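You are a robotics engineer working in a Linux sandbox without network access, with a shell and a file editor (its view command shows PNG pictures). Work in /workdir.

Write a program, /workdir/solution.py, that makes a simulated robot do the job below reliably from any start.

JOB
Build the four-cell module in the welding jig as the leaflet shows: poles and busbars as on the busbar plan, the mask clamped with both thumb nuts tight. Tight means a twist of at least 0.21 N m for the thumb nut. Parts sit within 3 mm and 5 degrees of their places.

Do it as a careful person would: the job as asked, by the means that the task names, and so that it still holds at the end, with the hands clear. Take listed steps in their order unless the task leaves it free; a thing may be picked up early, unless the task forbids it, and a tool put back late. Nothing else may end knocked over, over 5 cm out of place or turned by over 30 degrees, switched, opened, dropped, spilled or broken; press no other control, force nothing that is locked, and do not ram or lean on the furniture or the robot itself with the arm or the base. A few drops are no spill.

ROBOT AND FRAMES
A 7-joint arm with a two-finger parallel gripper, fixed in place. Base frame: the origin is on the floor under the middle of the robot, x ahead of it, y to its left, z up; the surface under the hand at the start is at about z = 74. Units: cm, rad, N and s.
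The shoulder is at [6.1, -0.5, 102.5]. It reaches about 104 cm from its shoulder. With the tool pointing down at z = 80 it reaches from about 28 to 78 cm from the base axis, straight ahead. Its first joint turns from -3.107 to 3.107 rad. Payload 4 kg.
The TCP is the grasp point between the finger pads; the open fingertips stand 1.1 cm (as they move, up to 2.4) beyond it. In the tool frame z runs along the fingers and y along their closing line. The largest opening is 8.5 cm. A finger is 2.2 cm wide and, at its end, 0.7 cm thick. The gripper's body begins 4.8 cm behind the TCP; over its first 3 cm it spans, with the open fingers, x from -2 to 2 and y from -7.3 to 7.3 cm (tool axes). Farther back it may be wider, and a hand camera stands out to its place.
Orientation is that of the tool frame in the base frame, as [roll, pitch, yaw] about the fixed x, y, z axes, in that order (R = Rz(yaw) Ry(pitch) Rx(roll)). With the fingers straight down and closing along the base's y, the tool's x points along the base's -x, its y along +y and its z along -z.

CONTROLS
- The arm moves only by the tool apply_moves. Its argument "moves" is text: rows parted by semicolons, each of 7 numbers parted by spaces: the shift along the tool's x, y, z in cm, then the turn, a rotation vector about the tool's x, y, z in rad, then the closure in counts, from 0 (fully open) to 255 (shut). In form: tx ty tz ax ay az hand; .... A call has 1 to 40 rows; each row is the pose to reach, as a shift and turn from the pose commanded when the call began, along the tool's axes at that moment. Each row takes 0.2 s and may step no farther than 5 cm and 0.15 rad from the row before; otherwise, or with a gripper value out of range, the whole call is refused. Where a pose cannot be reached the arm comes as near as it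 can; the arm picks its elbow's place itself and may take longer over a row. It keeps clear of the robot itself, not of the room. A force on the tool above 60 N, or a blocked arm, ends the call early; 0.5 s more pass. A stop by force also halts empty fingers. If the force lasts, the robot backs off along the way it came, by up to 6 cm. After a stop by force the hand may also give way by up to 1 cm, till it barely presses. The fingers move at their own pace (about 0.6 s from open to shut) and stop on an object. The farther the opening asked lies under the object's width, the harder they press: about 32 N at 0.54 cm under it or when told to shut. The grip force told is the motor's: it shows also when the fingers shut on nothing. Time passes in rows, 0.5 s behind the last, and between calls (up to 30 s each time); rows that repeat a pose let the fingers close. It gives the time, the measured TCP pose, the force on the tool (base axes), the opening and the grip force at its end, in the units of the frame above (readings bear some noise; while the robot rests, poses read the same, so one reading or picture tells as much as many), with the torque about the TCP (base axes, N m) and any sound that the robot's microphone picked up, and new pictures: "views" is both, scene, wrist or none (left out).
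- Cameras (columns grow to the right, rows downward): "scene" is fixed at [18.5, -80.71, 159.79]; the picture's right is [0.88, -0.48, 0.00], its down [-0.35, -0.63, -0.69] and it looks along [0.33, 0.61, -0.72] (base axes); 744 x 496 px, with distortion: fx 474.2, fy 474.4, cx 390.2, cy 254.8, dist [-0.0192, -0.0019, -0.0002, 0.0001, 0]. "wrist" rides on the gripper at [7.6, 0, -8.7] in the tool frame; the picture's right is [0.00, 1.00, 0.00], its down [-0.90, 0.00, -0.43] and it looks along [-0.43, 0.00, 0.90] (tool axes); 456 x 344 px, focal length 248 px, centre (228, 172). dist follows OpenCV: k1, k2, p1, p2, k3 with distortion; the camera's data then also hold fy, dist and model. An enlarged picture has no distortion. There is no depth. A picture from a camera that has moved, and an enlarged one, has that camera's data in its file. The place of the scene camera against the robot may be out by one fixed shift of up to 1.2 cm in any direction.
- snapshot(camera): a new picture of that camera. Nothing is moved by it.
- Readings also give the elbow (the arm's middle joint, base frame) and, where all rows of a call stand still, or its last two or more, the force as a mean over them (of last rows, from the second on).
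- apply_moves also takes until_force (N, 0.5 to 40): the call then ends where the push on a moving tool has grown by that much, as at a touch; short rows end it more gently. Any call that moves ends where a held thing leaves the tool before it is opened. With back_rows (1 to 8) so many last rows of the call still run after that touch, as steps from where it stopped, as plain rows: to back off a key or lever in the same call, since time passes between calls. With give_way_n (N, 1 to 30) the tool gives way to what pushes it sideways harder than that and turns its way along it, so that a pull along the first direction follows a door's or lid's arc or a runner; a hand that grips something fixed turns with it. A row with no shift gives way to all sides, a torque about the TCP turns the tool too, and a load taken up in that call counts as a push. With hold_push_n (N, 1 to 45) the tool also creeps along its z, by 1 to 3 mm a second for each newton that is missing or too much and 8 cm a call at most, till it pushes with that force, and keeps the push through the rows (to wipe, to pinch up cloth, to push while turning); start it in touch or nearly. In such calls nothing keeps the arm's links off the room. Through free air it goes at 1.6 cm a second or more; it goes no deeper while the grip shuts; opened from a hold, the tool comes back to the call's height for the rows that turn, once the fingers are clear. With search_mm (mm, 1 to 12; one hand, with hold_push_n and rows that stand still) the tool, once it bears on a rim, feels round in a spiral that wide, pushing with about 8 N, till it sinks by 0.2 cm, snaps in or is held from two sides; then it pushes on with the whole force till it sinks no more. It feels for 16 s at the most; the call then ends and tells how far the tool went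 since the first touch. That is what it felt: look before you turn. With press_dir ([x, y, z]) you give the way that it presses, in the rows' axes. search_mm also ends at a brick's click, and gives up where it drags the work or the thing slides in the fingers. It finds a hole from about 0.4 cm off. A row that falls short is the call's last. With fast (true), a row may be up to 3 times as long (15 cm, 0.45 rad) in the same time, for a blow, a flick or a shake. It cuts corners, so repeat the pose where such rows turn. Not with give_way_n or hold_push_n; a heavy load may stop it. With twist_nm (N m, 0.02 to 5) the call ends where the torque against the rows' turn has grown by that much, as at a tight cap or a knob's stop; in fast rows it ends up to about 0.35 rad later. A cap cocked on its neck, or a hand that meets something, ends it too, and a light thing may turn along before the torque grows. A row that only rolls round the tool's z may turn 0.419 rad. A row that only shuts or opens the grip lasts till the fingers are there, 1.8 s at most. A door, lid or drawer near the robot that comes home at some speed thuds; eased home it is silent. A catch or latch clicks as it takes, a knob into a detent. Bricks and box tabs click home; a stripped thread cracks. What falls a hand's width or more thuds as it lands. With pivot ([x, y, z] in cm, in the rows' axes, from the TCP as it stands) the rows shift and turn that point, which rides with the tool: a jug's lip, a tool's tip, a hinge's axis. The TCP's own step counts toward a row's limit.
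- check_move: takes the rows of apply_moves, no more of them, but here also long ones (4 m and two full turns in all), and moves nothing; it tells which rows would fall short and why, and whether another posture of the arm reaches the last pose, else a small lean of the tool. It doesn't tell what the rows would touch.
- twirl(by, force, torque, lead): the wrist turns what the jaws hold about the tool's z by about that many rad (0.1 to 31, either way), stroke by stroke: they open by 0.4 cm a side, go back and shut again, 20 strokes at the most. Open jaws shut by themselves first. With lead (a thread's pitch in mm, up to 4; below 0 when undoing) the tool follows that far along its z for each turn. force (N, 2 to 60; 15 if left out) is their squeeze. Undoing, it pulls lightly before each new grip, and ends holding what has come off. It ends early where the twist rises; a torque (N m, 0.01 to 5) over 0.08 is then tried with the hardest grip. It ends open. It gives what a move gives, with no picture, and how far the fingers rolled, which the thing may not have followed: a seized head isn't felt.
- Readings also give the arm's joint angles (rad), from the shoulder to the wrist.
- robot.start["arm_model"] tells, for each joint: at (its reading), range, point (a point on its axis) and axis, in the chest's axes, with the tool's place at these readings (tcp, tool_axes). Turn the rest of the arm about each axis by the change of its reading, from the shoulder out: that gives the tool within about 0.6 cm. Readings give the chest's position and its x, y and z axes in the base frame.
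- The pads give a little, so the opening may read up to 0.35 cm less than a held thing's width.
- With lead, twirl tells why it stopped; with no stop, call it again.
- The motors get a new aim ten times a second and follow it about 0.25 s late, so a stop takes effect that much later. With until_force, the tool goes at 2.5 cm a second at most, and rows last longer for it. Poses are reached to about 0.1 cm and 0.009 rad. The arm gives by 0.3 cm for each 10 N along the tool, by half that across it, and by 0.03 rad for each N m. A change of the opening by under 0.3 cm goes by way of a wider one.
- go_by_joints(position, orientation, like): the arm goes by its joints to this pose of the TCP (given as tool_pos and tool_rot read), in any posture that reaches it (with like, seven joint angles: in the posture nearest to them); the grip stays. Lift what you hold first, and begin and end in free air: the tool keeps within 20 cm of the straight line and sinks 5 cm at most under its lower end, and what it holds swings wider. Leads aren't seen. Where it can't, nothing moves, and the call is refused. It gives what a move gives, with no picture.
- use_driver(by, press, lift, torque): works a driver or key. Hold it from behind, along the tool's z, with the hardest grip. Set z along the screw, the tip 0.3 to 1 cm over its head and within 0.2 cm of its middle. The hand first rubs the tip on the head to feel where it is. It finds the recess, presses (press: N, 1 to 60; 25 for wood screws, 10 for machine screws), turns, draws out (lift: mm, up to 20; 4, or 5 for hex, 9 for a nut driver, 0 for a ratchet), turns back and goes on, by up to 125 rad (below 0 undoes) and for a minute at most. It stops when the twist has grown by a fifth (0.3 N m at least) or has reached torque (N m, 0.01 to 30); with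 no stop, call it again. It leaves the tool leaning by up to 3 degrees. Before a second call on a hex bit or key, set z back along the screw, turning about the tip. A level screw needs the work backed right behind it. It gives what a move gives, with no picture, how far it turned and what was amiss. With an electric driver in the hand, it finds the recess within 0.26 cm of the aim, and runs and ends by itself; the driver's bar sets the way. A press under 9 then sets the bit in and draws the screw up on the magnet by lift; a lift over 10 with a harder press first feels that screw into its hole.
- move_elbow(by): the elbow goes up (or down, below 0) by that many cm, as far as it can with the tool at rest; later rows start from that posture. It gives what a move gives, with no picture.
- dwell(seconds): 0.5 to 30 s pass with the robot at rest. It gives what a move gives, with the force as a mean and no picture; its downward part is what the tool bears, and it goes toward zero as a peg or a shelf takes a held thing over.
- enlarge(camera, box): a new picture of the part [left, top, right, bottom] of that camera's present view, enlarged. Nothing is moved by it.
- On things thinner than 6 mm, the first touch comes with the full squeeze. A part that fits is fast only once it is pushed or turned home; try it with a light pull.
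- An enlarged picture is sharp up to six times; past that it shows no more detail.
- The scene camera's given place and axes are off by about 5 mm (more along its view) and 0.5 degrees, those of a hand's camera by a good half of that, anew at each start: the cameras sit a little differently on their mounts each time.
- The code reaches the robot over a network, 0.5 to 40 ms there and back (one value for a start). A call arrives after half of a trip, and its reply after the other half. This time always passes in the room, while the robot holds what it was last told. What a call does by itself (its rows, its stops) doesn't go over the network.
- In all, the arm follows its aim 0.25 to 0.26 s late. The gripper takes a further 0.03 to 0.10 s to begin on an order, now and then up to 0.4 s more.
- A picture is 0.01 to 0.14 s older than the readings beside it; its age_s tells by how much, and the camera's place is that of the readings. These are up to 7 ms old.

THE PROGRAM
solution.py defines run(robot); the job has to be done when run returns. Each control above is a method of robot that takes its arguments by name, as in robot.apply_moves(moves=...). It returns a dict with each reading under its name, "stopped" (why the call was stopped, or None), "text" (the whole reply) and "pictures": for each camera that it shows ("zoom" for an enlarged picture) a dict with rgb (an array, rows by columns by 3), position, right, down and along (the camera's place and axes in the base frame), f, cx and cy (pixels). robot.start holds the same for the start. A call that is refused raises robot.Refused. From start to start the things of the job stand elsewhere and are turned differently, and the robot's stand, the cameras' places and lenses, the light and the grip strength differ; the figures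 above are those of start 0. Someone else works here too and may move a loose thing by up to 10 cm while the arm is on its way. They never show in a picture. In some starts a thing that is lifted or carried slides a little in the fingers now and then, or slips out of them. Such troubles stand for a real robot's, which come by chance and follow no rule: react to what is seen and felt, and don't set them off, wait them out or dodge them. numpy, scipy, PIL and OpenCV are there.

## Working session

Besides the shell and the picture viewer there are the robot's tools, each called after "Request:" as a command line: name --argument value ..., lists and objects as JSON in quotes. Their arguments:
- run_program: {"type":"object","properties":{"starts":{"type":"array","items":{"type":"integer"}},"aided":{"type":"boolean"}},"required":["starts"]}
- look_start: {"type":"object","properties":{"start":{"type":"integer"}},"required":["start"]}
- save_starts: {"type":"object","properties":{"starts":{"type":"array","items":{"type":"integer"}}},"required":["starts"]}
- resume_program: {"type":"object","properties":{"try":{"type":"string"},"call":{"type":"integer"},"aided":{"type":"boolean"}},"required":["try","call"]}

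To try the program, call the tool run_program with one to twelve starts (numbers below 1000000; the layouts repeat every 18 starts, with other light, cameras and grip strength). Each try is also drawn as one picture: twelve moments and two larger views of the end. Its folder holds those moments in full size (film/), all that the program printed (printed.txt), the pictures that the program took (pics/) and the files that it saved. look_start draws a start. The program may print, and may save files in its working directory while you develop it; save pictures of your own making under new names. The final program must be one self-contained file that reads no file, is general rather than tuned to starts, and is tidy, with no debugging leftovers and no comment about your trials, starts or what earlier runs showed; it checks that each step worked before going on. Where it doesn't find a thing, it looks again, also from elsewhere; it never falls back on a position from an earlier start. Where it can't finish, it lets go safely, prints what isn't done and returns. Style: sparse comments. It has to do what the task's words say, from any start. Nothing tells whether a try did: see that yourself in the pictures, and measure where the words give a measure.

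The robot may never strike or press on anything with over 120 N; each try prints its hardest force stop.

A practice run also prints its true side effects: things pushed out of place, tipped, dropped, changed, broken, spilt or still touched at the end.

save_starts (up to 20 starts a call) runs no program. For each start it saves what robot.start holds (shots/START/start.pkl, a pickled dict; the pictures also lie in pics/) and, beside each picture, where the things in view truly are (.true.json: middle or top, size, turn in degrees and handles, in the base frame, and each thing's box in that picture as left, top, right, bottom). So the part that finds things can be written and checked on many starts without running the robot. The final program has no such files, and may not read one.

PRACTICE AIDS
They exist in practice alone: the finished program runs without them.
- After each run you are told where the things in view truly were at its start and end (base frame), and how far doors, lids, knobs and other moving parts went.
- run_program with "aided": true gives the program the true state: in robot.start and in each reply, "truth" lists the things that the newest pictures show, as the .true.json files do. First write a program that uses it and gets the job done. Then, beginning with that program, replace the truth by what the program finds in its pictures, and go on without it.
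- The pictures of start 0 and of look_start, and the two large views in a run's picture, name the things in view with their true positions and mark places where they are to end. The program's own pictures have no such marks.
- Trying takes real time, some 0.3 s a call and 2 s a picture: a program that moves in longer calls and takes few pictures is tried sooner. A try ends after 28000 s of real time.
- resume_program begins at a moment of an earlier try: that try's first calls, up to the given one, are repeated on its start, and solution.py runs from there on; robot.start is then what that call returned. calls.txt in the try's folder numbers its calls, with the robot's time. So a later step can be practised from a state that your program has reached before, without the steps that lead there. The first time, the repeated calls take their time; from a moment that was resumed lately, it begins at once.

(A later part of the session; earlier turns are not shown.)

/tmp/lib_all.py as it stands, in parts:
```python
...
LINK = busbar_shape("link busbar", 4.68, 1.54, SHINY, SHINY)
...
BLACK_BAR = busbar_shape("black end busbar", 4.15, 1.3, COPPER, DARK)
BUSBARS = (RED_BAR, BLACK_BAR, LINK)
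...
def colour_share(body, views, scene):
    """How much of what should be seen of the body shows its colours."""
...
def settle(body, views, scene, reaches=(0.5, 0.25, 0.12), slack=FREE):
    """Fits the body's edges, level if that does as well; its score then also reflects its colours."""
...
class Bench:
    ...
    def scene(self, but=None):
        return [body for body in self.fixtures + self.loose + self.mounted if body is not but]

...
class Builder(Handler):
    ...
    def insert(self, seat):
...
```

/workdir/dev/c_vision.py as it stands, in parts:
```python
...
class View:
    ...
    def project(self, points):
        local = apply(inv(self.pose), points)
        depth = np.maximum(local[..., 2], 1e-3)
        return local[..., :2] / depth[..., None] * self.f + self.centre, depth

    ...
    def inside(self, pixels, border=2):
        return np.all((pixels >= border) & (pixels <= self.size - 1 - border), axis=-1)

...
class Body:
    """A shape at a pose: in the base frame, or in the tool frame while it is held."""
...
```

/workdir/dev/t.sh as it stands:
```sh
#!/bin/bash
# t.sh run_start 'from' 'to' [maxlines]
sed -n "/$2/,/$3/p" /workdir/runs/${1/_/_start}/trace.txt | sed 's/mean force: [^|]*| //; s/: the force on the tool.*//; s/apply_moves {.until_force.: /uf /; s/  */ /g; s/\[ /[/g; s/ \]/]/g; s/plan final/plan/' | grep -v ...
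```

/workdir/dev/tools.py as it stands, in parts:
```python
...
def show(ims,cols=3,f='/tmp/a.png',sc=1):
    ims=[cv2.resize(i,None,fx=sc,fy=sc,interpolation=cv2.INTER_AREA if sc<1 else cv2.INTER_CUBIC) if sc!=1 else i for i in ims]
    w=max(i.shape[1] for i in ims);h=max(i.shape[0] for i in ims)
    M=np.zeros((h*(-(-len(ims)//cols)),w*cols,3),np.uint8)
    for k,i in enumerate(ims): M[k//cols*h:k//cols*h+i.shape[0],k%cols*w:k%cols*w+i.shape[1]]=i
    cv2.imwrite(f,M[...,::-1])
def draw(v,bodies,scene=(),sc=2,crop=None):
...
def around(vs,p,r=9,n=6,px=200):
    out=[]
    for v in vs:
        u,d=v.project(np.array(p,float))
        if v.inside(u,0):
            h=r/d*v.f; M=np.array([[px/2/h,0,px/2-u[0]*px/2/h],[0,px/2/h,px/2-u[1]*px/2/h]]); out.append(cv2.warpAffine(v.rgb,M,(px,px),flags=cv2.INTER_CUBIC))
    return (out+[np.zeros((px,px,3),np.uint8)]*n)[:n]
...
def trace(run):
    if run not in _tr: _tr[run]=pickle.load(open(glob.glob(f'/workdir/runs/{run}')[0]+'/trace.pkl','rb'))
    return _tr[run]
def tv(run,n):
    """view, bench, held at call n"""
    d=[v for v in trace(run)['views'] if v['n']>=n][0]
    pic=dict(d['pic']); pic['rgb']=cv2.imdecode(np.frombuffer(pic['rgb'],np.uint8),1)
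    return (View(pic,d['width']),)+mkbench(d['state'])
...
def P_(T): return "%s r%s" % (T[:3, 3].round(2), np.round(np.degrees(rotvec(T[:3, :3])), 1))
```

```bash
cd /workdir/dev; cat tools.py plan_all.py; ls -la ../runs/021_* ../runs/020_start64
```

```text
import sys,pickle,importlib.util,glob
import numpy as np,cv2
np.set_printoptions(suppress=True,precision=3,linewidth=170)
src=''.join(open(f).read() for f in sorted(glob.glob('/workdir/dev/[a-w]_*.py')))
open('/tmp/lib_all.py','w').write(src)
sys.path.insert(0,'/tmp')
from lib_all import *
import lib_all
def load(f,tag=None):
    return [View(d['pic'],d['width']) for d in pickle.load(open(f,'rb')) if tag is None or d['tag']==tag]
def ortho(v,c,w,h,res=0.03,u=-EY,up=EX,grid=1.0):
    # picture: right=u, up=up, centred at c
    a=(np.arange(int(w/res))+.5)*res-w/2; b=h/2-(np.arange(int(h/res))+.5)*res
    P=np.array(c,float)+a[None,:,None]*u+b[:,None,None]*up
    px,_=v.project(P); im=sample(v.rgb,px).copy(); im[~v.inside(px,0)]=0
    if grid:
        for k in np.arange(-int(w/2/grid),int(w/2/grid)+1):
            x=int((k*grid+w/2)/res); cv2.line(im,(x,0),(x,8 if k%5 else 16),(255,255,0),1)
        for k in np.arange(-int(h/2/grid),int(h/2/grid)+1):
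            y=int((h/2-k*grid)/res); cv2.line(im,(0,y),(8 if k%5 else 16,y),(255,255,0),1)
    return im
def show(ims,cols=3,f='/tmp/a.png',sc=1):
    ims=[cv2.resize(i,None,fx=sc,fy=sc,interpolation=cv2.INTER_AREA if sc<1 else cv2.INTER_CUBIC) if sc!=1 else i for i in ims]
    w=max(i.shape[1] for i in ims);h=max(i.shape[0] for i in ims)
    M=np.zeros((h*(-(-len(ims)//cols)),w*cols,3),np.uint8)
    for k,i in enumerate(ims): M[k//cols*h:k//cols*h+i.shape[0],k%cols*w:k%cols*w+i.shape[1]]=i
    cv2.imwrite(f,M[...,::-1])
def draw(v,bodies,scene=(),sc=2,crop=None):
    im=cv2.resize(v.rgb,None,fx=sc,fy=sc,interpolation=cv2.INTER_CUBIC)
    for b in bodies:
        e=Edges(b,v,list(scene)+[x for x in bodies if x not in scene],0.12)
        if not e.count: continue
        _,m,l=e.misses(0.06)
        for p,n,k in zip(e.pixels,e.normal,l):
            t=np.array([n[1],-n[0]])*1.5; c=(p+.5)*sc-.5
            cv2.line(im,tuple(((c-t)*16).astype(int)),tuple(((c+t)*16).astype(int)),(0,255,0) if k>.4 else (255,0,255),1,cv2.LINE_AA,4)
    return im
def fit_dims(make,P,free,body,views,scene=(),reaches=(0.4,0.25,0.15,0.1,0.1),slack=LEVEL,others=(),calibrate=False):
    P=dict(P); anchor=body.T.copy()
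    for reach in reaches:
        body.shape=make(**P)
        if calibrate: fit([body]+list(others),views,scene,(reach,),slack,calibrate=True)
        E=[e for e in (Edges(body,v,scene,reach) for v in views) if e.count]
        D=[]
        for e in E:
            T=body.seen_from(e.view); base=outline(body.shape,T,e.view.eye)[0]
            D.append(np.stack([(outline(make(**{**P,k:P[k]+1e-5}),T,e.view.eye)[0]-base)[e.index]/1e-5 for k in free],2) if len(E)<4 else None) if len(E)<4 else None
        if len(E)>=4:
            sh=[make(**{**P,k:P[k]+1e-5}) for k in free]; D=[]
            for e in E:
                T=body.seen_from(e.view); base=outline(body.shape,T,e.view.eye)[0]
                D.append(np.stack([(outline(s,T,e.view.eye)[0]-base)[e.index]/1e-5 for s in sh],2))
        for tol in reach*np.array([.7,.45,.3,.25,.25]):
            st=np.r_[slack**-2.,np.full(len(free),4.)]; H=np.diag(st); g=st*np.r_[offset(body.T,anchor,body.shape.middle),np.zeros(len(free))]
            ms=[]
            for e,d in zip(E,D):
                w,m,l=e.misses(tol); pull=e.pull(w); T=body.seen_from(e.view)
                fr=e.view.tool[:3,:3] if body.held else np.eye(3)
                J=np.hstack([pull@fr,np.cross(w-apply(T,body.shape.middle),pull)@fr,np.einsum('ni,nik->nk',pull@T[:3,:3],d)])
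                W=e.weight*l**2/(.06**2+e.scale**2); H+=J.T@(J*W[:,None]); g+=J.T@(W*m); ms+=list(m[l>.3])
            s=-np.linalg.solve(H,g)
            body.T=shifted(turned(body.T,s[3:6],body.middle),s[:3])
            for k,x in zip(free,s[6:]): P[k]+=x
            for e,d in zip(E,D): e.points=e.points+d@s[6:]
    body.shape=make(**P); sd=np.sqrt(np.diag(np.linalg.inv(H)))[6:]
    print(', '.join(f'{k}={P[k]:.3f}({x:.3f})' for k,x in zip(free,sd)),'| rms %.3f n %d/%d'%(np.sqrt(np.mean(np.square(ms))),len(ms),sum(e.count for e in E)),body.T[:3,3],np.degrees(rotvec(body.T[:3,:3])))
    return P
ALL={s.name:s for s in (TABLE,WALL,JIG,RACK,TRAY,LEAFLET,PLAN,CELL,PLATE,SEPARATOR,COVER,MASK,NUT,LINK,RED_BAR,BLACK_BAR)}
ALL.update({'flat cell':CELL,'insulating cover':COVER,'welding mask':MASK})
Z=lambda d:rot(np.radians(d)*EZ)
def world(k):
    View.fix,View.gain,border,L=pickle.load(open(f'/workdir/dev/world{k}.pkl','rb'))
    B=Bench(); B.border=border; B.fixtures=[]
    for n,T,s in L:
        b=Body(ALL[n],T); b.score=s; (B.loose if b.shape in STOCK else B.fixtures).append(b)
    B.table,B.jig,B.tray,B.rack=B.fixtures[:4]
    return B
def around(vs,p,r=9,n=6,px=200):
    out=[]
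    for v in vs:
        u,d=v.project(np.array(p,float))
        if v.inside(u,0):
            h=r/d*v.f; M=np.array([[px/2/h,0,px/2-u[0]*px/2/h],[0,px/2/h,px/2-u[1]*px/2/h]]); out.append(cv2.warpAffine(v.rgb,M,(px,px),flags=cv2.INTER_CUBIC))
    return (out+[np.zeros((px,px,3),np.uint8)]*n)[:n]
def mkbody(t):
    b=Body(ALL[t[0]],t[1].copy(),t[2]); b.score=t[3]; b.width=t[4]; return b
def mkbench(s):
    View.fix,View.gain=s['fix'],s['gain']
    B=Bench(); B.border=s['border']; B.fixtures,B.loose,B.mounted=([mkbody(t) for t in s[k]] for k in ('fixtures','loose','mounted'))
    if len(B.fixtures)>3: B.table,B.jig,B.tray,B.rack=B.fixtures[:4]
    return B,(s['held'] and mkbody(s['held']))
_tr={}
def trace(run):
    if run not in _tr: _tr[run]=pickle.load(open(glob.glob(f'/workdir/runs/{run}')[0]+'/trace.pkl','rb'))
    return _tr[run]
def tv(run,n):
    """view, bench, held at call n"""
    d=[v for v in trace(run)['views'] if v['n']>=n][0]
    pic=dict(d['pic']); pic['rgb']=cv2.imdecode(np.frombuffer(pic['rgb'],np.uint8),1)
    return (View(pic,d['width']),)+mkbench(d['state'])
def over(run,n,sc=1.3,plain=False):
    v,B,h=tv(run,n); bs=[b for b in B.scene() if b.shape is not TABLE]+([h] if h else [])
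    im=draw(v,[] if plain else bs,bs,sc); cv2.putText(im,str(n),(3,15),0,.5,(255,255,0),1); return im
def topmap(B,extra=(),sc=4.2):
    im=np.full((int(85*sc),int(130*sc),3),255,np.uint8)
    px=lambda p:np.round(np.stack([(65-p[...,1])*sc,(100-p[...,0])*sc],-1)*16).astype(np.int32)
    cv2.polylines(im,[px(B.border)],True,(0,150,0),1,cv2.LINE_AA,4)
    for r in (72,):
        cv2.polylines(im,[px(np.array([[6.1,-.5,0]+r*heading(a) for a in np.linspace(-1.2,1.2,50)]))],False,(255,0,0),1,cv2.LINE_AA,4)
    C={CELL:(0,0,255),PLATE:(0,0,0),COVER:(255,120,0),NUT:(200,160,0),MASK:(150,0,150),RED_BAR:(255,0,0)}
    for b in B.scene()[1:]+list(extra):
        for k in b.shape.blocks:
            P=apply(b.T,k[:3]+k[3:6]*np.array(list(itertools.product((1,-1),repeat=3))))
            cv2.polylines(im,[cv2.convexHull(px(P))],True,C.get(b.shape,(130,130,130)),1,cv2.LINE_AA,4)
    return im
class _R: pass
def mk(run,n):
    t=trace(run); r=_R(); am=t['start']['arm_model']
    r.start={'arm_model':am,'chest position':[0,0,102.48],'tool_pos':[45,0,110],'tool_rot':[PI,0,PI],'width':8.5,'joint angles':am['at']}
    S={v['n']:v['state'] for v in t['views']}; S.update(t['states']); k=max(k for k in S if k<=n)
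    m=Builder(r); m.bench,m.held=mkbench(S[k]); m.arm.aim=S[k]['aim']; return m
def P_(T): return "%s r%s" % (T[:3, 3].round(2), np.round(np.degrees(rotvec(T[:3, :3])), 1))
import sys,time; sys.path.insert(0,'/workdir/dev')
from tools import *
class R: pass
for k in map(int,sys.argv[1:]):
    r=R(); r.start=pickle.load(open(f'/workdir/shots/{k}/start.pkl','rb'))
    m=Builder(r); B=m.bench=world(k); B.tray.T[2,3]=B.rack.T[2,3]=B.ground+.8; B.fixtures.append(Body(WALL,pose([0,B.border[:,1].max()+2.5,B.ground])))
    for sh,p in zip((LINK,LINK,LINK,RED_BAR,BLACK_BAR),PEDESTALS): B.loose.append(Body(sh,B.tray.T@pose([*p,1],QUARTER)))
    for sh,seat in STEPS:
        seats=m.seats(sh,seat); t=time.time(); b=m.choose(sh,seats); line=''
        try:
            for i in range(5):
                p,g,f=m.plan(b,seats); T=b.T@p.grip.T
                if not f or p.merit<1.2 or line: line+=' | %s %s open %.1f/%.1f lean %.2f/%.2f skew %.2f merit %.2f'%(b.middle.round(0),f,p.opening,p.grip.width,lean(T),lean(g@p.grip.T),np.arccos(np.abs(p.grip.T[:3,1]).max()),p.merit)
                b.T=g
                if f: break
        except Trouble as e: line+=' FAIL %s %s'%(b.middle,e); b.T=seats[0]
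        B.loose.remove(b); B.mounted.append(b)
        if line: print(k,sh.name,line,'%.1fs'%(time.time()-t),flush=True)
../runs/020_start64:
total 35828
drwxr-xr-x  2 agent agent     4096 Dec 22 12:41 .
drwxr-xr-x 66 agent agent     4096 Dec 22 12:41 ..
-rw-r--r--  1 agent agent    15072 Jan  1  1970 calls.txt
-rw-r--r--  1 agent agent  1404977 Jan  1  1970 film.png
-rw-r--r--  1 agent agent      661 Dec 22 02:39 printed.txt
-rw-r--r--  1 agent agent   112820 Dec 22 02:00 solution.py
-rw-r--r--  1 agent agent 35090803 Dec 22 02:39 trace.pkl
-rw-r--r--  1 agent agent    39568 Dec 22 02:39 trace.txt

../runs/021_start73:
total 1628
drwxr-xr-x  2 agent agent    4096 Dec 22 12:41 .
drwxr-xr-x 66 agent agent    4096 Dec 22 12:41 ..
-rw-r--r--  1 agent agent   34282 Jan  1  1970 calls.txt
-rw-r--r--  1 agent agent 1441693 Jan  1  1970 film.png
-rw-r--r--  1 agent agent     505 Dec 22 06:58 printed.txt
-rw-r--r--  1 agent agent  117898 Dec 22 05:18 solution.py
-rw-r--r--  1 agent agent   54731 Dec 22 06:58 trace.txt

../runs/021_start82:
total 1888
drwxr-xr-x  2 agent agent    4096 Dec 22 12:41 .
drwxr-xr-x 66 agent agent    4096 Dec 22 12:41 ..
-rw-r--r--  1 agent agent   33884 Jan  1  1970 calls.txt
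-rw-r--r--  1 agent agent 1696255 Jan  1  1970 film.png
-rw-r--r--  1 agent agent     666 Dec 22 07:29 printed.txt
-rw-r--r--  1 agent agent  117898 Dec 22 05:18 solution.py
-rw-r--r--  1 agent agent   63448 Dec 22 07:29 trace.txt
```

```bash
cd /workdir/dev; cat ../runs/021_start73/printed.txt; W=210 ./t.sh 021_73 ' fix ' 'STEP 0' 40; echo ....; W=210 ./t.sh 021_73 'STEP 13' 'search_table' 90
```

```text
Setback: the red end busbar is not down in its seat.
Setback: the red end busbar is not down in its seat.
Setback: the red end busbar is not down in its seat.
Setback: the mask slipped out of the fingers.
Setback: the mask is not down in its seat.
Setback: no mask is in sight.
Setback: no mask is in sight.
Setback: no mask is in sight.
Setback: no mask is in sight.
Setback: no mask is in sight.
Setback: no mask is in sight.
Not done: fitting 1 x mask, fitting 2 x thumb nut, tightening the thumb nuts
 149.8 #59 fix [0.15 -0.08 0.37] r[0.1 0.1 -0.2] ground 73.96852704146812
 149.8 #59 table [50. 0. 73.97] r[0. 0. 0.] 0.00
 149.8 #59 jig [60.92 -10.9 75.17] r[0. 0. 0.] 0.70
 149.8 #59 tray [57.38 -41.33 74.77] r[-0. -0. 0.1] 0.86
 149.8 #59 rack [58.36 19.08 74.77] r[-0. -0. 0.1] 0.61
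 149.8 #59 leaflet [83.66 -3.05 73.91] r[-2.5 -62.9 -2.9] 0.63
 149.8 #59 plan [84.77 -43.55 74.31] r[-5.4 -60.5 -7.4] 0.91
 149.8 #59 wall [0. 53.5 74.] r[0. 0. 0.] 0.00
 149.8 #59 cell [75.4 -3.22 73.94] r[1.4 -0.5 -140.] 0.71
 149.8 #59 cell [40.53 24.34 74.] r[0. -0. -17.] 0.67
 149.8 #59 cell [44.28 -6.01 74.] r[-0. -0. 167.1] 0.55
 149.8 #59 cell [56.04 9.01 74.83] r[0. 0. 161.3] 0.53
 149.8 #59 end plate [78.57 14.97 74.] r[0. -0. -5.4] 0.70
 149.8 #59 end plate [62.18 37.55 74.] r[0. -0. 43.1] 0.69
 149.8 #59 cover [59.39 -41.32 75.77] r[0. -0. 90.] 0.61
 149.8 #59 mask [72.06 -40.77 74.52] r[5. 6.9 71.4] 0.74
 149.8 #59 thumb nut [41.32 -53.38 73.97] r[-0. -0. -45.9] 0.73
 149.8 #59 thumb nut [42.52 -47.01 73.97] r[-0. -0. -15.6] 0.66
 149.8 #59 separator [64.44 17.82 74.77] r[1.1 1.1 -89.9] 0.80
 149.8 #59 separator [64.46 14.11 74.78] r[1.3 -1.5 90.] 0.79
 149.8 #59 separator [64.4 10.26 74.79] r[0.9 1.3 -89.8] 0.68
 149.8 #59 red end busbar [48.44 -33.92 75.77] r[-0. -0. 90.1] 0.76
 149.8 #59 black end busbar [48.44 -41.41 75.77] r[0. -0. 89.9] 0.71
 149.8 #59 link busbar [53.43 -41.4 75.77] r[-0. -0. -90.] 0.81
 149.8 #59 link busbar [53.44 -48.89 75.77] r[0. -0. 90.] 0.80
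 149.8 #59 link busbar [51.98 -33.87 75.37] r[29.9 -32.3 -85.3] 0.63
 149.8 #59 STEP 0 end plate [-0.789, 0.822, -0.138, 1.007, 0.103, 1.316, 1.417]
....
 797.7 #494 STEP 13 red end busbar [-0.19, 0.635, 0.023, 1.11, -0.014, 1.401, 0.333]
 797.7 #494 plan True open 4.0/1.8 run 2.2 lean 0.00/0.00 spin -0.89 merit 1.80 to [59.32 -4.98 86.57] r[0. 0. 90.]
 797.7 #494 take red end busbar[48.44 -33.92 75.77] r[-0. -0. 90.1] 
 797.7 #494 plan True open 4.0/1.8 run 2.2 lean 0.00/0.00 spin -0.89 merit 1.80 to [59.32 -4.98 86.57] r[0. 0. 90.]
 803.5 #497 confirm red end busbar True [48.47 -33.85 75.77] r[-0. 0. 90.] 0.85
 803.5 #497 plan True open 4.0/1.8 run 2.2 lean 0.00/0.00 spin -0.89 merit 1.80 to [59.32 -4.98 86.57] r[0. 0. 90.]
 808.1 #501 confirm red end busbar True [48.48 -33.91 75.77] r[-0. 0. 90.1] 0.87
 808.1 #501 confirm red end busbar True [48.47 -33.86 75.77] r[0. -0. 90.2] 0.86
 813.3 #504 hover 
 818.1 #507 hold [-0.03 0.01 2.57] pitch -0.8 0.82 jig [-1.73 6.08 15.34] up [0.25 0.67] yaw 90.2 w 1.78 F [0.5 0.8 -1.1]
 818.1 #507 insert 
 821.0 #510 hold [-0.03 -0.01 2.57] pitch -0.8 0.83 jig [-1.66 6.04 12.23] up [0.12 0.19] yaw 90.1 w 1.78 F [-0.1 0.2 0.3]
 822.9 #513 hold [-0.03 -0. 2.57] pitch -0.8 0.86 jig [-1.58 5.97 12.31] up [0.13 0.26] yaw 90.2 w 1.78 F [-0.6 0.9 0.5]
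 826.6 #515 uf 5.0} [59.44 -5.07 89.2] F [-0.7 0.8 1.4] w 1.78 stopped in row 6
 826.6 #515 lowered to 0.07
 829.7 #517 left at [-1.48 5.88 11.47] r[-0.3 0.4 90.1]
 835.1 #522 inspect red end busbar [-0.15 -0.08 0.54] r[2.2 -0.9 0.6] 0.76 ev 133 views 2
 835.1 #522 TROUBLE inspect the red end busbar is not down in its seat
 835.1 #522 recover 
 835.1 #522 STEP 13 red end busbar [-0.162, 0.628, 0.082, 1.126, -0.054, 1.393, 0.073]
 835.1 #522 plan True open 3.3/1.8 run 2.2 lean 0.04/0.00 spin 1.69 merit 1.52 to [59.32 -4.98 86.57] r[-0. 0. -90.]
 835.1 #522 take red end busbar[59.4 -5.13 87.11] r[2.4 1. 90.6] 
 835.1 #522 plan True open 3.3/1.8 run 2.2 lean 0.04/0.00 spin 1.69 merit 1.52 to [59.32 -4.98 86.57] r[-0. 0. -90.]
 840.4 #525 confirm red end busbar True [59.39 -4.96 87.03] r[4.9 -1.5 89.6] 0.72
 840.4 #525 plan True open 3.3/1.8 run 2.2 lean 0.08/0.00 spin 1.73 merit 1.57 to [59.32 -4.98 86.57] r[-0. 0. -90.]
 844.9 #529 confirm red end busbar True [59.43 -4.9 87.01] r[3.9 -1.4 89.3] 0.75
 844.9 #529 confirm red end busbar True [59.41 -5.01 86.78] r[0. -0. 89.5] 0.76
 850.5 #532 hover 
 857.5 #535 hold [-0.05 0.01 2.56] pitch -1.1 0.83 jig [-1.74 5.92 15.54] up [-0.09 0.96] yaw -90.0 w 1.83 F [-0.5 0.2 0.4]
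 857.5 #535 insert 
 860.4 #538 hold [-0.06 -0.01 2.57] pitch -1.0 0.86 jig [-1.59 5.83 12.41] up [-0.03 -0.08] yaw -89.9 w 1.83 F [0.4 -0.2 -0.1]
 862.2 #541 hold [-0.06 -0.01 2.57] pitch -1.0 0.84 jig [-1.61 5.98 12.41] up [-0.02 -0.11] yaw -89.9 w 1.83 F [-0.7 0.1 -0.7]
 866.0 #543 uf 5.0} [59.31 -5.09 89.25] F [0. 0. 0.6] w 1.83 stopped in row 5
 866.0 #543 lowered to 0.11
 868.8 #545 left at [-1.6 5.92 11.51] r[0. -0.1 -89.9]
 874.2 #550 inspect red end busbar [0.01 -0.08 0.36] r[-0. 0.7 0.9] 0.78 ev 126 views 2
 874.2 #550 TROUBLE inspect the red end busbar is not down in its seat
 874.2 #550 recover 
 874.2 #550 look_again 
 894.5 #563 confirm red end busbar True [59.23 -4.98 86.69] r[0. 0. -90.1] 0.63
 894.5 #563 STEP 13 red end busbar [0.323, 0.295, 0.593, 1.878, -0.307, 0.749, -1.868]
 903.7 #570 inspect red end busbar [-0.06 -0.13 0.39] r[-1.5 -0.2 0.4] 0.71 ev 117 views 2
 903.7 #570 TROUBLE inspect the red end busbar is not down in its seat
 903.7 #570 recover 
 903.7 #570 look_again 
 922.2 #583 confirm red end busbar True [59.24 -4.98 86.7] r[0. 0. -89.9] 0.62
 922.2 #583 STEP 13 red end busbar [-0.391, 0.503, -0.515, 1.501, 0.288, 1.108, 1.929]
 931.5 #590 inspect red end busbar [0.03 -0.08 0.24] r[1.7 -1. 1.6] 0.72 ev 114 views 2
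 931.5 #590 recheck link busbar [0. 0.04 0.18] r[1.4 -0.7 0.1] 0.86 ev 132 views 2
 931.5 #590 recheck link busbar [-0.02 0.05 0.25] r[1.5 2.3 -0.7] 0.78 ev 137 views 2
 931.5 #590 recheck link busbar [-0.12 -0.09 0.13] r[1.4 0.9 0.1] 0.79 ev 128 views 2
 931.5 #590 STEP 14 black end busbar [-0.26, 0.635, -0.106, 1.119, 0.059, 1.391, 0.632]
 931.5 #590 plan True open 4.0/1.8 run 2.2 lean 0.00/0.00 spin -0.79 merit 1.81 to [59.33 -16.82 86.57] r[-0. 0. -90.]
 931.5 #590 take black end busbar[48.44 -41.41 75.77] r[0. -0. 89.9] 
 931.5 #590 plan True open 4.0/1.8 run 2.2 lean 0.00/0.00 spin -0.79 merit 1.81 to [59.33 -16.82 86.57] r[-0. 0. -90.]
 937.8 #593 confirm black end busbar True [48.47 -41.37 75.77] r[-0. 0. 90.2] 0.82
 937.8 #593 plan True open 4.0/1.8 run 2.2 lean 0.00/0.00 spin -0.79 merit 1.81 to [59.33 -16.82 86.57] r[-0. 0. -90.]
 942.9 #597 confirm black end busbar True [48.46 -41.39 75.77] r[-0. 0. 90.1] 0.86
 942.9 #597 confirm black end busbar True [48.46 -41.37 75.77] r[-0. 0. 90.1] 0.87
 948.2 #600 hover 
 956.0 #603 hold [0.05 -0. 2.59] pitch 0.2 0.83 jig [-1.81 -5.77 15.48] up [-0.04 -0.03] yaw -90.0 w 1.81 F [-0.6 0. -1.3]
 956.0 #603 insert 
 958.7 #606 hold [0.07 0. 2.57] pitch 0.4 0.82 jig [-1.74 -5.81 12.36] up [-0.06 0.13] yaw -90.0 w 1.81 F [0. 0.2 -0.1]
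 961.3 #609 hold [0.07 -0. 2.57] pitch 0.3 0.82 jig [-1.69 -5.97 12.32] up [-0.04 0.04] yaw -90.0 w 1.81 F [0.6 0.4 0.7]
 966.4 #612 uf 5.0} [59.37 -16.9 89.24] F [-1.1 -0.2 0.4] w 1.81 stopped in row 5
 966.4 #612 lowered to 0.11
 969.5 #614 left at [-1.55 -5.92 11.51] r[0. -0.1 -90.]
 974.7 #619 inspect black end busbar [-0.03 -0. 0.07] r[1. 0.3 -0.3] 0.76 ev 123 views 2
 974.7 #619 recheck link busbar [-0.02 -0. -0.07] r[1.1 0.5 0.1] 0.85 ev 72 views 2
 974.7 #619 recheck link busbar [-0.02 -0.02 -0.] r[0. 0. -0.1] 0.76 ev 70 views 2
 974.7 #619 recheck link busbar [-0.11 -0.1 0.01] r[3. -1.8 0.8] 0.76 ev 79 views 2
 974.7 #619 recheck red end busbar [-0.02 -0.17 -0.03] r[-0.2 -0.4 1.8] 0.71 ev 53 views 2
 974.7 #619 STEP 15 mask [-0.225, 0.635, -0.049, 1.115, 0.028, 1.398, 0.374]
 974.7 #619 plan False open 7.6/5.4 run 5.7 lean 0.66/0.65 spin 1.25 merit -0.35 to [46.5 -11.5 73.97] r[0. 0. 90.]
 974.7 #619 take mask[72.06 -40.77 74.52] r[5. 6.9 71.4] 
 974.7 #619 plan False open 7.6/5.4 run 5.7 lean 0.66/0.65 spin 1.25 merit -0.35 to [46.5 -11.5 73.97] r[0. 0. 90.]
 985.0 #622 confirm mask True [72.09 -40.8 74.59] r[5.3 7. 71.3] 0.90
 985.0 #622 plan False open 7.6/5.4 run 5.7 lean 0.65/0.65 spin 1.27 merit -0.14 to [46.5 -11.5 73.97] r[0. 0. 90.]
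 992.8 #626 confirm mask True [72.11 -40.84 74.56] r[5.2 7. 71.3] 0.92
 992.8 #626 confirm mask True [72.1 -40.85 74.56] r[5.2 7. 71.3] 0.92
 999.4 #629 set_down 
1003.1 #630 apply_moves {} [54.62 -10.28 96.46] F [0.9 2.8 1.8] w 0.0 joints allow a turn about the tool's z of: [5.411, -2.443] | stopped in row 16: the held thing left the tool; the commanded pose is now the 
1003.1 #630 TROUBLE set_down the mask slipped out of the fingers
1003.1 #630 recover 
1003.1 #630 look_again 
1021.0 #643 seek mask 1 615 ['[46.55 -11.91 73.05] r[-0.5 -2. 66.6] 0.50'] cpu 4
1021.0 #643 STEP 15 mask [0.072, 0.246, 0.579, 1.936, -0.253, 0.726, -1.911]
1021.0 #643 plan False open 7.6/5.4 run 3.8 lean 0.18/0.20 spin 1.02 merit 2.59 to [46.5 -8.5 73.97] r[-0. -0. -90.]
1021.0 #643 plan cpu 10
1021.0 #643 take mask[46.55 -11.91 73.05] r[-0.5 -2. 66.6] 
```

```bash
cd /workdir/dev; cat ../runs/021_start82/printed.txt; W=180 ./t.sh 021_82 ' fix ' 'STEP 0' 40; grep -n "black end" ../runs/021_start82/trace.txt | grep -v "\[\] cpu" | cut -c1-200 | head -20; ls /workdir/shots; ls /workdir/shots/10 /workdir/shots/10/pics
```

```text
Setback: the cell is no longer where it was.
Setback: the cell is no longer where it was.
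Setback: the cell lies otherwise than it seemed.
Setback: the link busbar is no longer where it was.
Setback: no black end busbar is in sight.
Setback: the black end busbar is no longer where it was.
Setback: what seemed a black end busbar cannot be gripped.
Setback: no black end busbar is in sight.
Setback: no black end busbar is in sight.
Setback: no black end busbar is in sight.
Setback: no black end busbar is in sight.
Setback: no black end busbar is in sight.
Not done: fitting 1 x black end busbar, fitting 1 x mask, fitting 2 x thumb nut, tightening the thumb nuts
 139.4 #57 fix [0.23 0.23 0.19] r[0.1 0.3 -0.2] ground 73.99604786662107
 139.4 #57 table [50. 0. 74.] r[0. 0. 0.] 0.00
 139.4 #57 jig [61.02 -6.01 75.2] r[0. -0. 0.1] 0.70
 139.4 #57 tray [57.52 -36.49 74.8] r[-0. -0. 0.2] 0.84
 139.4 #57 rack [58.48 23.97 74.8] r[0. -0. 0.] 0.61
 139.4 #57 leaflet [84.47 10.42 74.37] r[-1.1 -62.1 -1.8] 0.70
 139.4 #57 plan [82.93 -31.04 74.17] r[-1.5 -63.6 -0.6] 0.83
 139.4 #57 wall [0. 57.5 74.] r[0. 0. 0.] 0.00
 139.4 #57 cell [73.34 4.44 74.14] r[0.8 -0.9 -74.9] 0.77
 139.4 #57 cell [47.65 -7.77 74.] r[0. -0. -53.8] 0.55
 139.4 #57 cell [74.1 -3.33 74.] r[-0. 0. 120.5] 0.53
 139.4 #57 cell [53.64 11.74 76.22] r[45.9 -86.3 55.5] 0.50
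 139.4 #57 end plate [76.6 15.73 74.] r[0. -0. -53.1] 0.60
 139.4 #57 end plate [41.2 0.57 74.] r[0. 0. 0.7] 0.53
 139.4 #57 cover [59.52 -36.46 75.79] r[0. -0. 89.8] 0.58
 139.4 #57 mask [73.11 -35.59 74.42] r[-3.4 5.2 -67.2] 0.73
 139.4 #57 thumb nut [57.68 -58.66 74.09] r[3.5 -74.4 -159.9] 0.64
 139.4 #57 thumb nut [41.9 -20.64 74.33] r[-11.2 -43.5 -161.1] 0.60
 139.4 #57 separator [64.52 22.74 74.8] r[1.2 1.3 -89.6] 0.78
 139.4 #57 separator [64.56 18.93 74.81] r[1.3 0.9 -90.3] 0.72
 139.4 #57 separator [64.53 15.05 74.8] r[0.5 -0.7 90.1] 0.71
 139.4 #57 red end busbar [48.53 -29.04 75.8] r[-0. -0. -90.] 0.78
 139.4 #57 black end busbar [46.59 -35.78 75.7] r[72.1 64.7 64.7] 0.44
 139.4 #57 link busbar [53.52 -43.99 75.8] r[0. -0. 90.] 0.84
 139.4 #57 link busbar [53.69 -36.43 75.8] r[-0. -0. -94.2] 0.83
 139.4 #57 link busbar [51.63 -29.62 75.7] r[68.8 -70. -70.] 0.56
 139.4 #57 STEP 0 end plate [-0.581, 0.744, 0.241, 1.166, -0.171, 1.251, -1.265]
6: 139.4 #57   seek black end busbar 1 2119  ['[ 46.59 -35.78  75.7 ] r[72.1 64.7 64.7] 0.44'] cpu 8
31: 139.4 #57     black end busbar [ 46.59 -35.78  75.7 ] r[72.1 64.7 64.7] 0.44
318: 873.4 #499    confirm black end busbar False [ 46.59 -35.78  75.7 ] r[72.1 64.7 64.7] 0.44
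393:1113.3 #605  STEP 14 black end busbar [-0.258, 0.641, -0.288, 1.134, 0.169, 1.393, -0.147]
484:1556.8 #743  TROUBLE mount no black end busbar is in sight
486:1556.8 #743  STEP 14 black end busbar [-0.337, 0.904, -0.031, 0.848, 0.021, 1.098, -2.199]
518:1761.3 #803    seek black end busbar 1 3205  ['[66.13 -7.41 76.71] r[ 72.4 -71.3 -68.4] 0.50'] cpu 10
521:1761.3 #803  take black end busbar[66.13 -7.41 76.71] r[ 72.4 -71.3 -68.4] 
523:1790.2 #806   confirm black end busbar False [66.13 -7.41 76.71] r[ 72.4 -71.3 -68.4] 0.50
524:1790.2 #806   TROUBLE take the black end busbar is no longer where it was
527:1809.6 #819    confirm black end busbar False [66.13 -7.41 76.71] r[ 72.4 -71.3 -68.4] 0.50
530:1809.6 #819    seek black end busbar 1 9854  ['[54.69 -3.13 75.22] r[ 72.5 -75.3 -63.6] 0.45'] cpu 20
532:1809.6 #819  STEP 14 black end busbar [-0.426, 0.44, -0.382, 1.642, 0.232, 0.806, -2.36]
533:1809.6 #819  TROUBLE plan the black end busbar cannot be gripped where it is
534:1809.6 #819  make_way black end busbar[54.69 -3.13 75.22] r[ 72.5 -75.3 -63.6] 
535:1809.6 #819  TROUBLE mount what seemed a black end busbar cannot be gripped
537:1809.6 #819  STEP 14 black end busbar [-0.426, 0.44, -0.382, 1.642, 0.232, 0.806, -2.36]
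629:2292.7 #957  TROUBLE mount no black end busbar is in sight
631:2292.7 #957  STEP 14 black end busbar [-0.518, 0.967, -0.572, 0.833, 0.536, 1.161, -2.429]
724:2775.0 #1095  TROUBLE mount no black end busbar is in sight
0
1
10
1000
1001
11
12
13
14
15
16
17
19
2
24
28
3
34
4
5
6
7
8
9
/workdir/shots/10:
pics
start.pkl

/workdir/shots/10/pics:
000_scene.json
000_scene.png
000_scene.true.json
000_wrist.json
000_wrist.png
000_wrist.true.json
```

```bash
cd /workdir/dev; export OMP_NUM_THREADS=1; cat ../runs/020_start64/printed.txt; grep -n "busbar" ../runs/020_start64/trace.txt | grep -v "\[\] cpu" | cut -c1-170 | head -12; cat > /tmp/q1.py <<'E'
import sys; sys.path.insert(0,'/workdir/dev')
from tools import *
t=trace('020_start64'); ns=[v['n'] for v in t['views']]; print(ns[:60])
ims=[]
for n in [n for n in ns if 44<n<60]:
    v,B,h=tv('020_start64',n)
    for p in ([46.4,-35.7,75.7],[51.9,-29.6,75.7]):
        u,d=v.project(np.array(p))
        if v.inside(u,0): ims+=around([v],p,3.5,1,330); print(n,v.f,d)
show(ims,4)
E
python /tmp/q1.py
```

```text
Setback: the cell slipped out of the fingers.
Setback: the link busbar is no longer where it was.
Setback: the black end busbar is no longer where it was.
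Setback: the black end busbar is no longer where it was.
Setback: the black end busbar is no longer where it was.
Setback: the black end busbar is no longer where it was.
Setback: the black end busbar is no longer where it was.
Setback: the black end busbar is no longer where it was.
Setback: the black end busbar is no longer where it was.
Setback: the black end busbar is no longer where it was.
Not done: fitting 1 x black end busbar, fitting 1 x mask, fitting 2 x thumb nut, tightening the thumb nuts
5: 143.6 #57   seek red end busbar 1 2117  ['[ 48.51 -28.97  75.78] r[ -0.   -0.  -90.1] 0.75'] cpu 9
6: 143.6 #57   seek black end busbar 1 2117  ['[ 46.59 -35.73  75.68] r[72.2 64.6 64.6] 0.55'] cpu 7
7: 143.6 #57   seek link busbar 3 2117  ['[ 53.51 -43.96  75.78] r[ 0. -0. 90.] 0.81', '[ 53.69 -36.38  75.78] r[-0.   0.  85.7] 0.80', '[ 51.65 -29.56  75.68] r[ 68.8 -7
30: 143.6 #57     red end busbar [ 48.51 -28.97  75.78] r[ -0.   -0.  -90.1] 0.75
31: 143.6 #57     black end busbar [ 46.59 -35.73  75.68] r[72.2 64.6 64.6] 0.55
32: 143.6 #57     link busbar [ 53.51 -43.96  75.78] r[ 0. -0. 90.] 0.81
33: 143.6 #57     link busbar [ 53.69 -36.38  75.78] r[-0.   0.  85.7] 0.80
34: 143.6 #57     link busbar [ 51.65 -29.56  75.68] r[ 68.8 -70.  -70. ] 0.60
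281: 794.8 #423  STEP 10 link busbar [-0.403, 0.796, -0.735, 1.29, 0.719, 1.321, 1.182]
283: 794.8 #423  take link busbar[ 53.69 -36.38  75.78] r[-0.   0.  85.7] 
285: 802.2 #426   confirm link busbar True [ 53.68 -36.42  75.78] r[-0.   0.  85.7] 0.76
287: 806.7 #430   confirm link busbar True [ 53.69 -36.45  75.78] r[-0.   0.  85.6] 0.83
[3, 5, 7, 9, 11, 13, 15, 17, 19, 21, 24, 27, 30, 33, 36, 39, 42, 45, 48, 51, 54, 57, 60, 61, 65, 71, 74, 81, 84, 85, 89, 95, 98, 101, 108, 111, 112, 116, 122, 125, 128, 133, 138, 143, 146, 151, 156, 161, 164, 165, 169, 175, 178, 185, 188, 189, 193, 199, 202, 209]
51 348.3 25.446539632151
51 348.3 28.90663532759838
54 346.9 26.910663111485718
54 346.9 26.471190251783028
57 348.1 27.228908110656562
57 348.1 23.71491338301162
```

View /tmp/a.png

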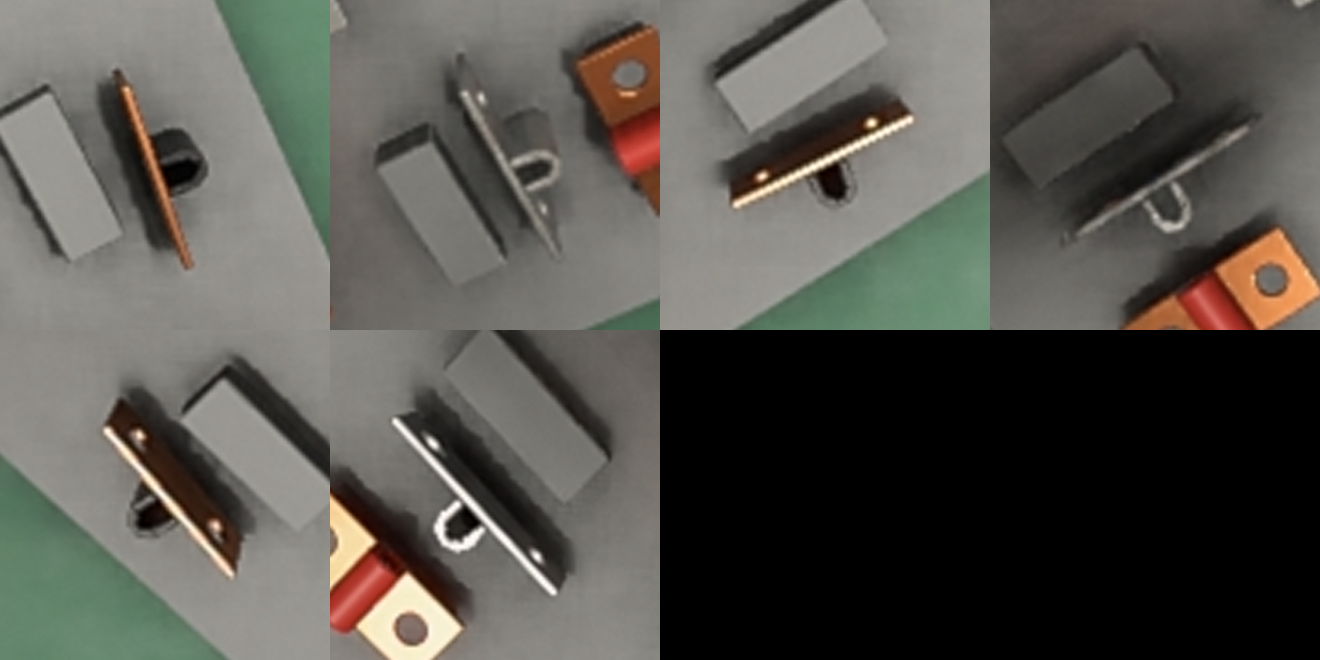

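```bash
cd /workdir/dev; export OMP_NUM_THREADS=1; W=170 ./t.sh 020_64 'STEP 12' 'END' 50 | grep -v -E "plan|hold" | head -40; cat > /tmp/q2.py <<'E'
import sys; sys.path.insert(0,'/workdir/dev')
from tools import *
run='020_start64'
V=[tv(run,n)[0] for n in (51,54,57)]
v,B,h=tv(run,60)
for b in B.loose:
    if b.shape in BUSBARS:
        for vs in [V]+[[x] for x in V]:
            c=Body(b.shape,b.T.copy()); settle(c,vs,B.scene(b)); sh=colour_share(c,vs,B.scene(b))
            print(b.shape.name[:5],len(vs),P_(c.T),'%.2f share %.2f edge %.2f'%(c.score,sh,c.score/max(sh,.35)**.5))
E
python /tmp/q2.py
```

```text
 859.9 #472 STEP 12 link busbar [-0.176, 0.634, -0.115, 1.344, 0.082, 1.166, -1.518]
 859.9 #472 take link busbar[51.65 -29.56 75.68] r[68.8 -70. -70.] 
 867.4 #475 confirm link busbar True [51.67 -29.55 75.68] r[68.8 -70. -70.] 0.52
 873.6 #479 confirm link busbar False [51.67 -29.55 75.68] r[68.8 -70. -70.] 0.52
 873.6 #479 TROUBLE take the link busbar is no longer where it was
 873.6 #479 recover 
 873.6 #479 look_again 
 893.4 #492 confirm thumb nut True [41.96 -20.07 73.98] r[-0. -0. 49.7] 0.64
 893.4 #492 confirm red end busbar True [48.49 -28.99 75.78] r[0. 0. -89.9] 0.71
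 893.4 #492 confirm black end busbar True [46.65 -35.71 75.68] r[72.5 64. 64.] 0.46
 893.4 #492 confirm link busbar True [51.71 -29.57 75.68] r[68.8 -70. -70.] 0.53
 893.4 #492 STEP 12 link busbar [-0.52, 0.279, 0.134, 1.848, -0.089, 0.728, -2.07]
 893.4 #492 take link busbar[51.71 -29.57 75.68] r[68.8 -70. -70.] 
 904.4 #495 confirm link busbar True [51.67 -29.56 75.68] r[68.8 -70. -70.] 0.63
 910.1 #499 confirm link busbar True [51.7 -29.55 75.68] r[68.8 -70. -70.] 0.55
 910.1 #499 confirm link busbar True [51.68 -29.55 75.68] r[68.9 -69.9 -69.9] 0.60
 915.3 #502 set_down 
 928.0 #507 uf 3} [46.79 44.47 76.39] F [0.6 0.2 -0.3] w 4.68 stopped in row 7
 931.2 #509 left at [-14.03 50.44 -0.3] r[69. -69.2 -69.6]
 931.2 #509 take link busbar[46.93 44.47 74.88] r[69. -69.2 -69.7] 
 936.3 #512 confirm link busbar True [46.81 44.48 74.88] r[69.3 -69.3 -69.3] 0.67
 941.5 #516 confirm link busbar True [46.89 44.5 74.88] r[69.2 -69.4 -69.4] 0.50
 941.5 #516 confirm link busbar True [46.94 44.49 74.64] r[69.2 -69. -69.4] 0.62
 946.6 #519 set_down 
 958.5 #524 uf 3} [45.94 0.87 76.24] F [-0.1 -0.4 1.2] w 4.68 stopped in row 8
 961.8 #526 left at [-14.38 8.44 -0.45] r[0.2 0.2 157.6]
 961.8 #526 take link busbar[46.6 2.48 73.99] r[0.2 0.2 157.6] 
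 967.9 #529 confirm link busbar True [46.68 2.27 73.98] r[-0. -0. 154.6] 0.75
 972.4 #533 confirm link busbar True [46.69 2.24 73.98] r[-0. 0. 154.7] 0.74
 972.4 #533 confirm link busbar True [46.68 2.26 73.98] r[-0. 0. 154.5] 0.76
 977.4 #536 hover 
 983.5 #539 insert 
 989.9 #544 uf 5.0} [62.61 -9.05 89.25] F [-0.9 0.3 0.1] w 1.81 stopped in row 5
 989.9 #544 lowered to 0.09
 992.8 #546 left at [1.65 -3.11 11.49] r[0.1 -0.6 -90.1]
 993.8 #548 inspect link busbar [0.09 0.03 -0.02] r[0.6 0.5 -0.3] 0.88 ev 63
red e 3 [ 48.51 -28.97  75.78] r[  0.  -0. -90.] 0.75 share 0.92 edge 0.78
red e 1 [ 48.5  -28.98  75.78] r[ -0.   -0.  -90.3] 0.75 share 0.95 edge 0.77
red e 1 [ 48.45 -28.82  75.32] r[  3.4   2.7 -90.2] 0.75 share 0.79 edge 0.85
red e 1 [ 48.31 -28.96  75.18] r[  0.   -0.  -90.1] 0.75 share 0.88 edge 0.80
black 3 [ 46.59 -35.73  75.68] r[72.2 64.6 64.6] 0.53 share 0.77 edge 0.61
black 1 [ 46.6  -36.02  76.08] r[72.1 64.7 64.7] 0.44 share 0.67 edge 0.53
black 1 [ 46.6  -35.71  75.68] r[72.  64.8 64.8] 0.50 share 0.64 edge 0.62
black 1 [ 46.49 -35.79  74.88] r[72.1 64.7 64.7] 0.46 share 0.60 edge 0.59
link  3 [ 53.51 -43.96  75.78] r[ 0. -0. 90.] 0.81 share 0.98 edge 0.81
link  1 [ 53.64 -43.97  75.18] r[ 0.  0. 90.] 0.84 share 0.91 edge 0.88
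link  1 [ 53.53 -44.1   75.18] r[-0.   0.  89.9] 0.86 share 0.92 edge 0.89
link  1 [ 53.43 -44.28  75.18] r[-0.   0.  89.9] 0.78 share 0.92 edge 0.82
link  3 [ 53.69 -36.38  75.78] r[-0.   0.  85.7] 0.80 share 0.98 edge 0.81
link  1 [ 53.83 -36.23  75.18] r[ 0.  -0.  85.5] 0.78 share 0.93 edge 0.81
link  1 [ 53.7  -36.38  75.78] r[-0.   0.  85.7] 0.87 share 0.94 edge 0.89
link  1 [ 53.62 -36.52  75.18] r[-0.   0.  85.5] 0.75 share 0.92 edge 0.78
link  3 [ 51.65 -29.56  75.68] r[ 68.8 -70.  -70. ] 0.60 share 0.79 edge 0.68
link  1 [ 51.66 -29.41  75.68] r[ 69.  -69.8 -69.8] 0.53 share 0.87 edge 0.56
link  1 [ 51.65 -29.56  75.68] r[ 68.8 -70.  -70. ] 0.49 share 0.51 edge 0.69
link  1 [ 51.36 -29.52  75.2 ] r[ 61.1 -60.8 -76.4] 0.00 share 0.00 edge 0.00
```

```bash
cd /workdir/dev; export OMP_NUM_THREADS=1; W=170 ./t.sh 020_64 'STEP 14' 'END' 30 | grep -v -E "hold" | head -14; cat > /tmp/q3.py <<'E'
import sys; sys.path.insert(0,'/workdir/dev')
from tools import *
run='020_start64'; ims=[]
ns=[v['n'] for v in trace(run)['views']]; print([n for n in ns if n>570][:12])
for n,sh in ((479,LINK),(499,LINK),(516,LINK),(512,LINK),(576,BLACK_BAR),(580,BLACK_BAR)):
    v,B,h=tv(run,n)
    b=min([b for b in B.loose if b.shape is sh],key=lambda b:abs(b.T[2,2]))
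    c=Body(sh,b.T.copy()); settle(c,[v],B.scene(b),slack=np.array([0.5, 0.5, 0.15, 0.06, 0.06, 0.1])); s=colour_share(c,[v],B.scene(b)); print(n,P_(c.T),'%.2f share %.2f'%(c.score,s))
    ims.append(draw(v,[c],B.scene(b),1.1))
show(ims,3)
E
python /tmp/q3.py
```

```text
1034.1 #581 STEP 14 black end busbar [-0.077, 0.627, -0.054, 1.347, -0.037, 1.171, -1.522]
1034.1 #581 plan False open 3.1/0.9 run 1.2 lean 0.59/0.98 spin 0.45 merit 0.54 to [46.5 -12.5 73.98] r[0. 0. 157.5]
1034.1 #581 take black end busbar[46.65 -35.71 75.68] r[72.5 64. 64.] 
1034.1 #581 plan False open 3.1/0.9 run 1.2 lean 0.59/0.98 spin 0.45 merit 0.54 to [46.5 -12.5 73.98] r[0. 0. 157.5]
1040.5 #584 confirm black end busbar False [46.65 -35.71 75.68] r[72.5 64. 64.] 0.46
1040.5 #584 TROUBLE take the black end busbar is no longer where it was
1040.5 #584 recover 
1040.5 #584 look_again 
1059.6 #597 confirm black end busbar True [46.63 -35.73 75.68] r[72. 64.9 64.9] 0.50
1059.6 #597 STEP 14 black end busbar [-0.585, 0.295, 0.23, 1.836, -0.141, 0.737, -2.021]
1059.6 #597 plan False open 3.1/0.9 run 1.2 lean 0.59/0.98 spin 0.46 merit 0.57 to [46.5 -12.5 73.98] r[0. 0. 157.5]
1059.6 #597 take black end busbar[46.63 -35.73 75.68] r[72. 64.9 64.9] 
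1059.6 #597 plan False open 3.1/0.9 run 1.2 lean 0.59/0.98 spin 0.46 merit 0.57 to [46.5 -12.5 73.98] r[0. 0. 157.5]
1069.0 #600 confirm black end busbar False [46.63 -35.73 75.68] r[72. 64.9 64.9] 0.50
[573, 577, 581, 584, 588, 591, 594, 597, 600, 604, 607, 610]
479 [ 51.7  -29.56  75.68] r[ 68.8 -70.1 -70.1] 0.36 share 0.19
499 [ 51.7  -29.55  75.68] r[ 68.8 -70.  -70. ] 0.55 share 0.39
516 [46.89 44.5  74.88] r[ 69.2 -69.4 -69.4] 0.50 share 0.38
512 [46.81 44.48 74.88] r[ 69.3 -69.3 -69.3] 0.67 share 0.59
576 [ 46.65 -35.71  75.68] r[72.5 64.  64. ] 0.00 share 0.00
580 [ 46.65 -35.71  75.68] r[72.5 64.  64. ] 0.00 share 0.00
```

View /tmp/a.png

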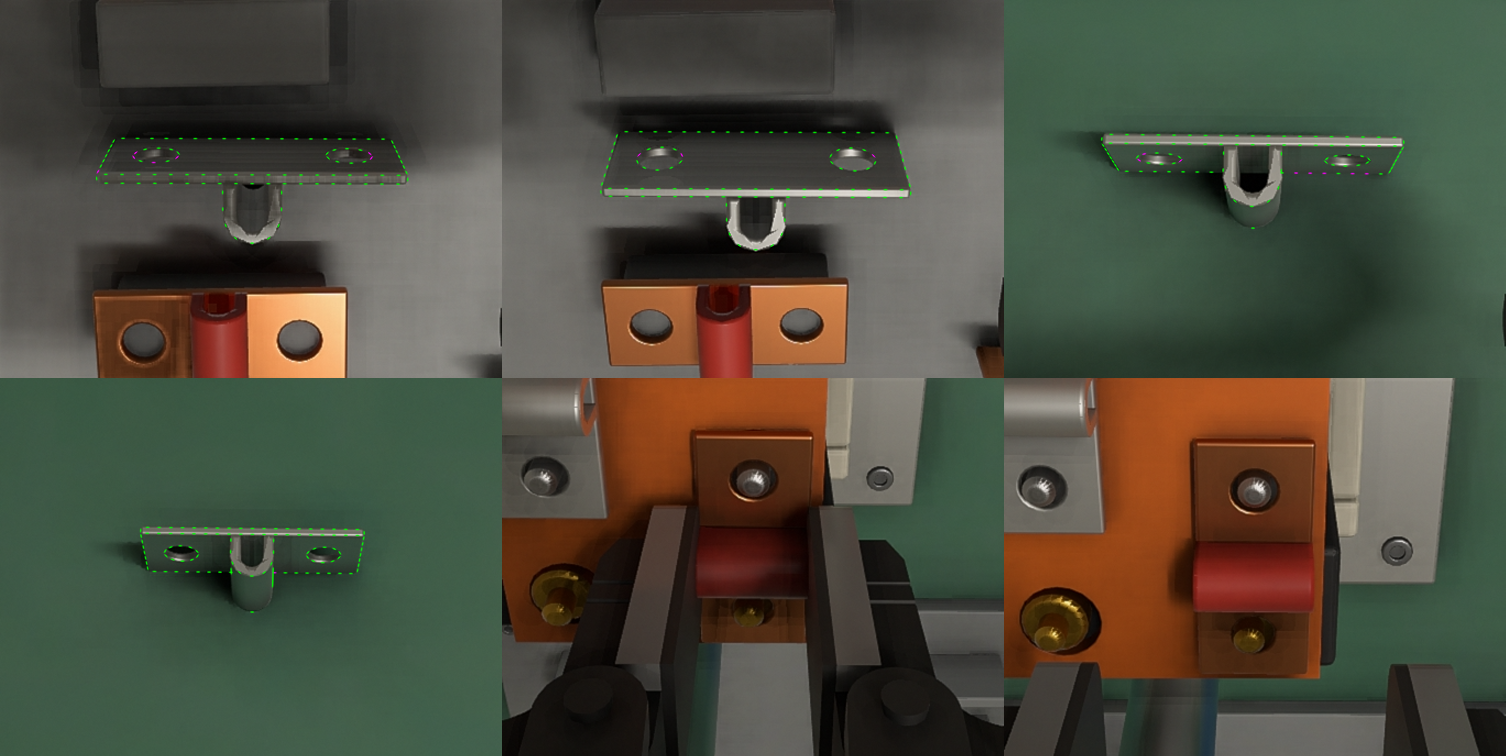

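```bash
cd /workdir/dev; export OMP_NUM_THREADS=1; sed -i 's/for n,sh in ((479.*/for n,sh in ((584,BLACK_BAR),(600,BLACK_BAR)):/' /tmp/q3.py; cat >> /tmp/q3.py <<'E'
ims+=[tv(run,584)[0].rgb]
for n in (588,591,594): ims+=around([tv(run,n)[0]],[46.4,-35.7,75.7],4,1,340)
show(ims,3)
E
python /tmp/q3.py
```

```text
[573, 577, 581, 584, 588, 591, 594, 597, 600, 604, 607, 610]
584 [ 46.65 -35.71  75.68] r[72.5 64.  64. ] 0.00 share 0.00
600 [ 46.63 -35.73  75.68] r[72.  64.9 64.9] 0.00 share 0.00
```

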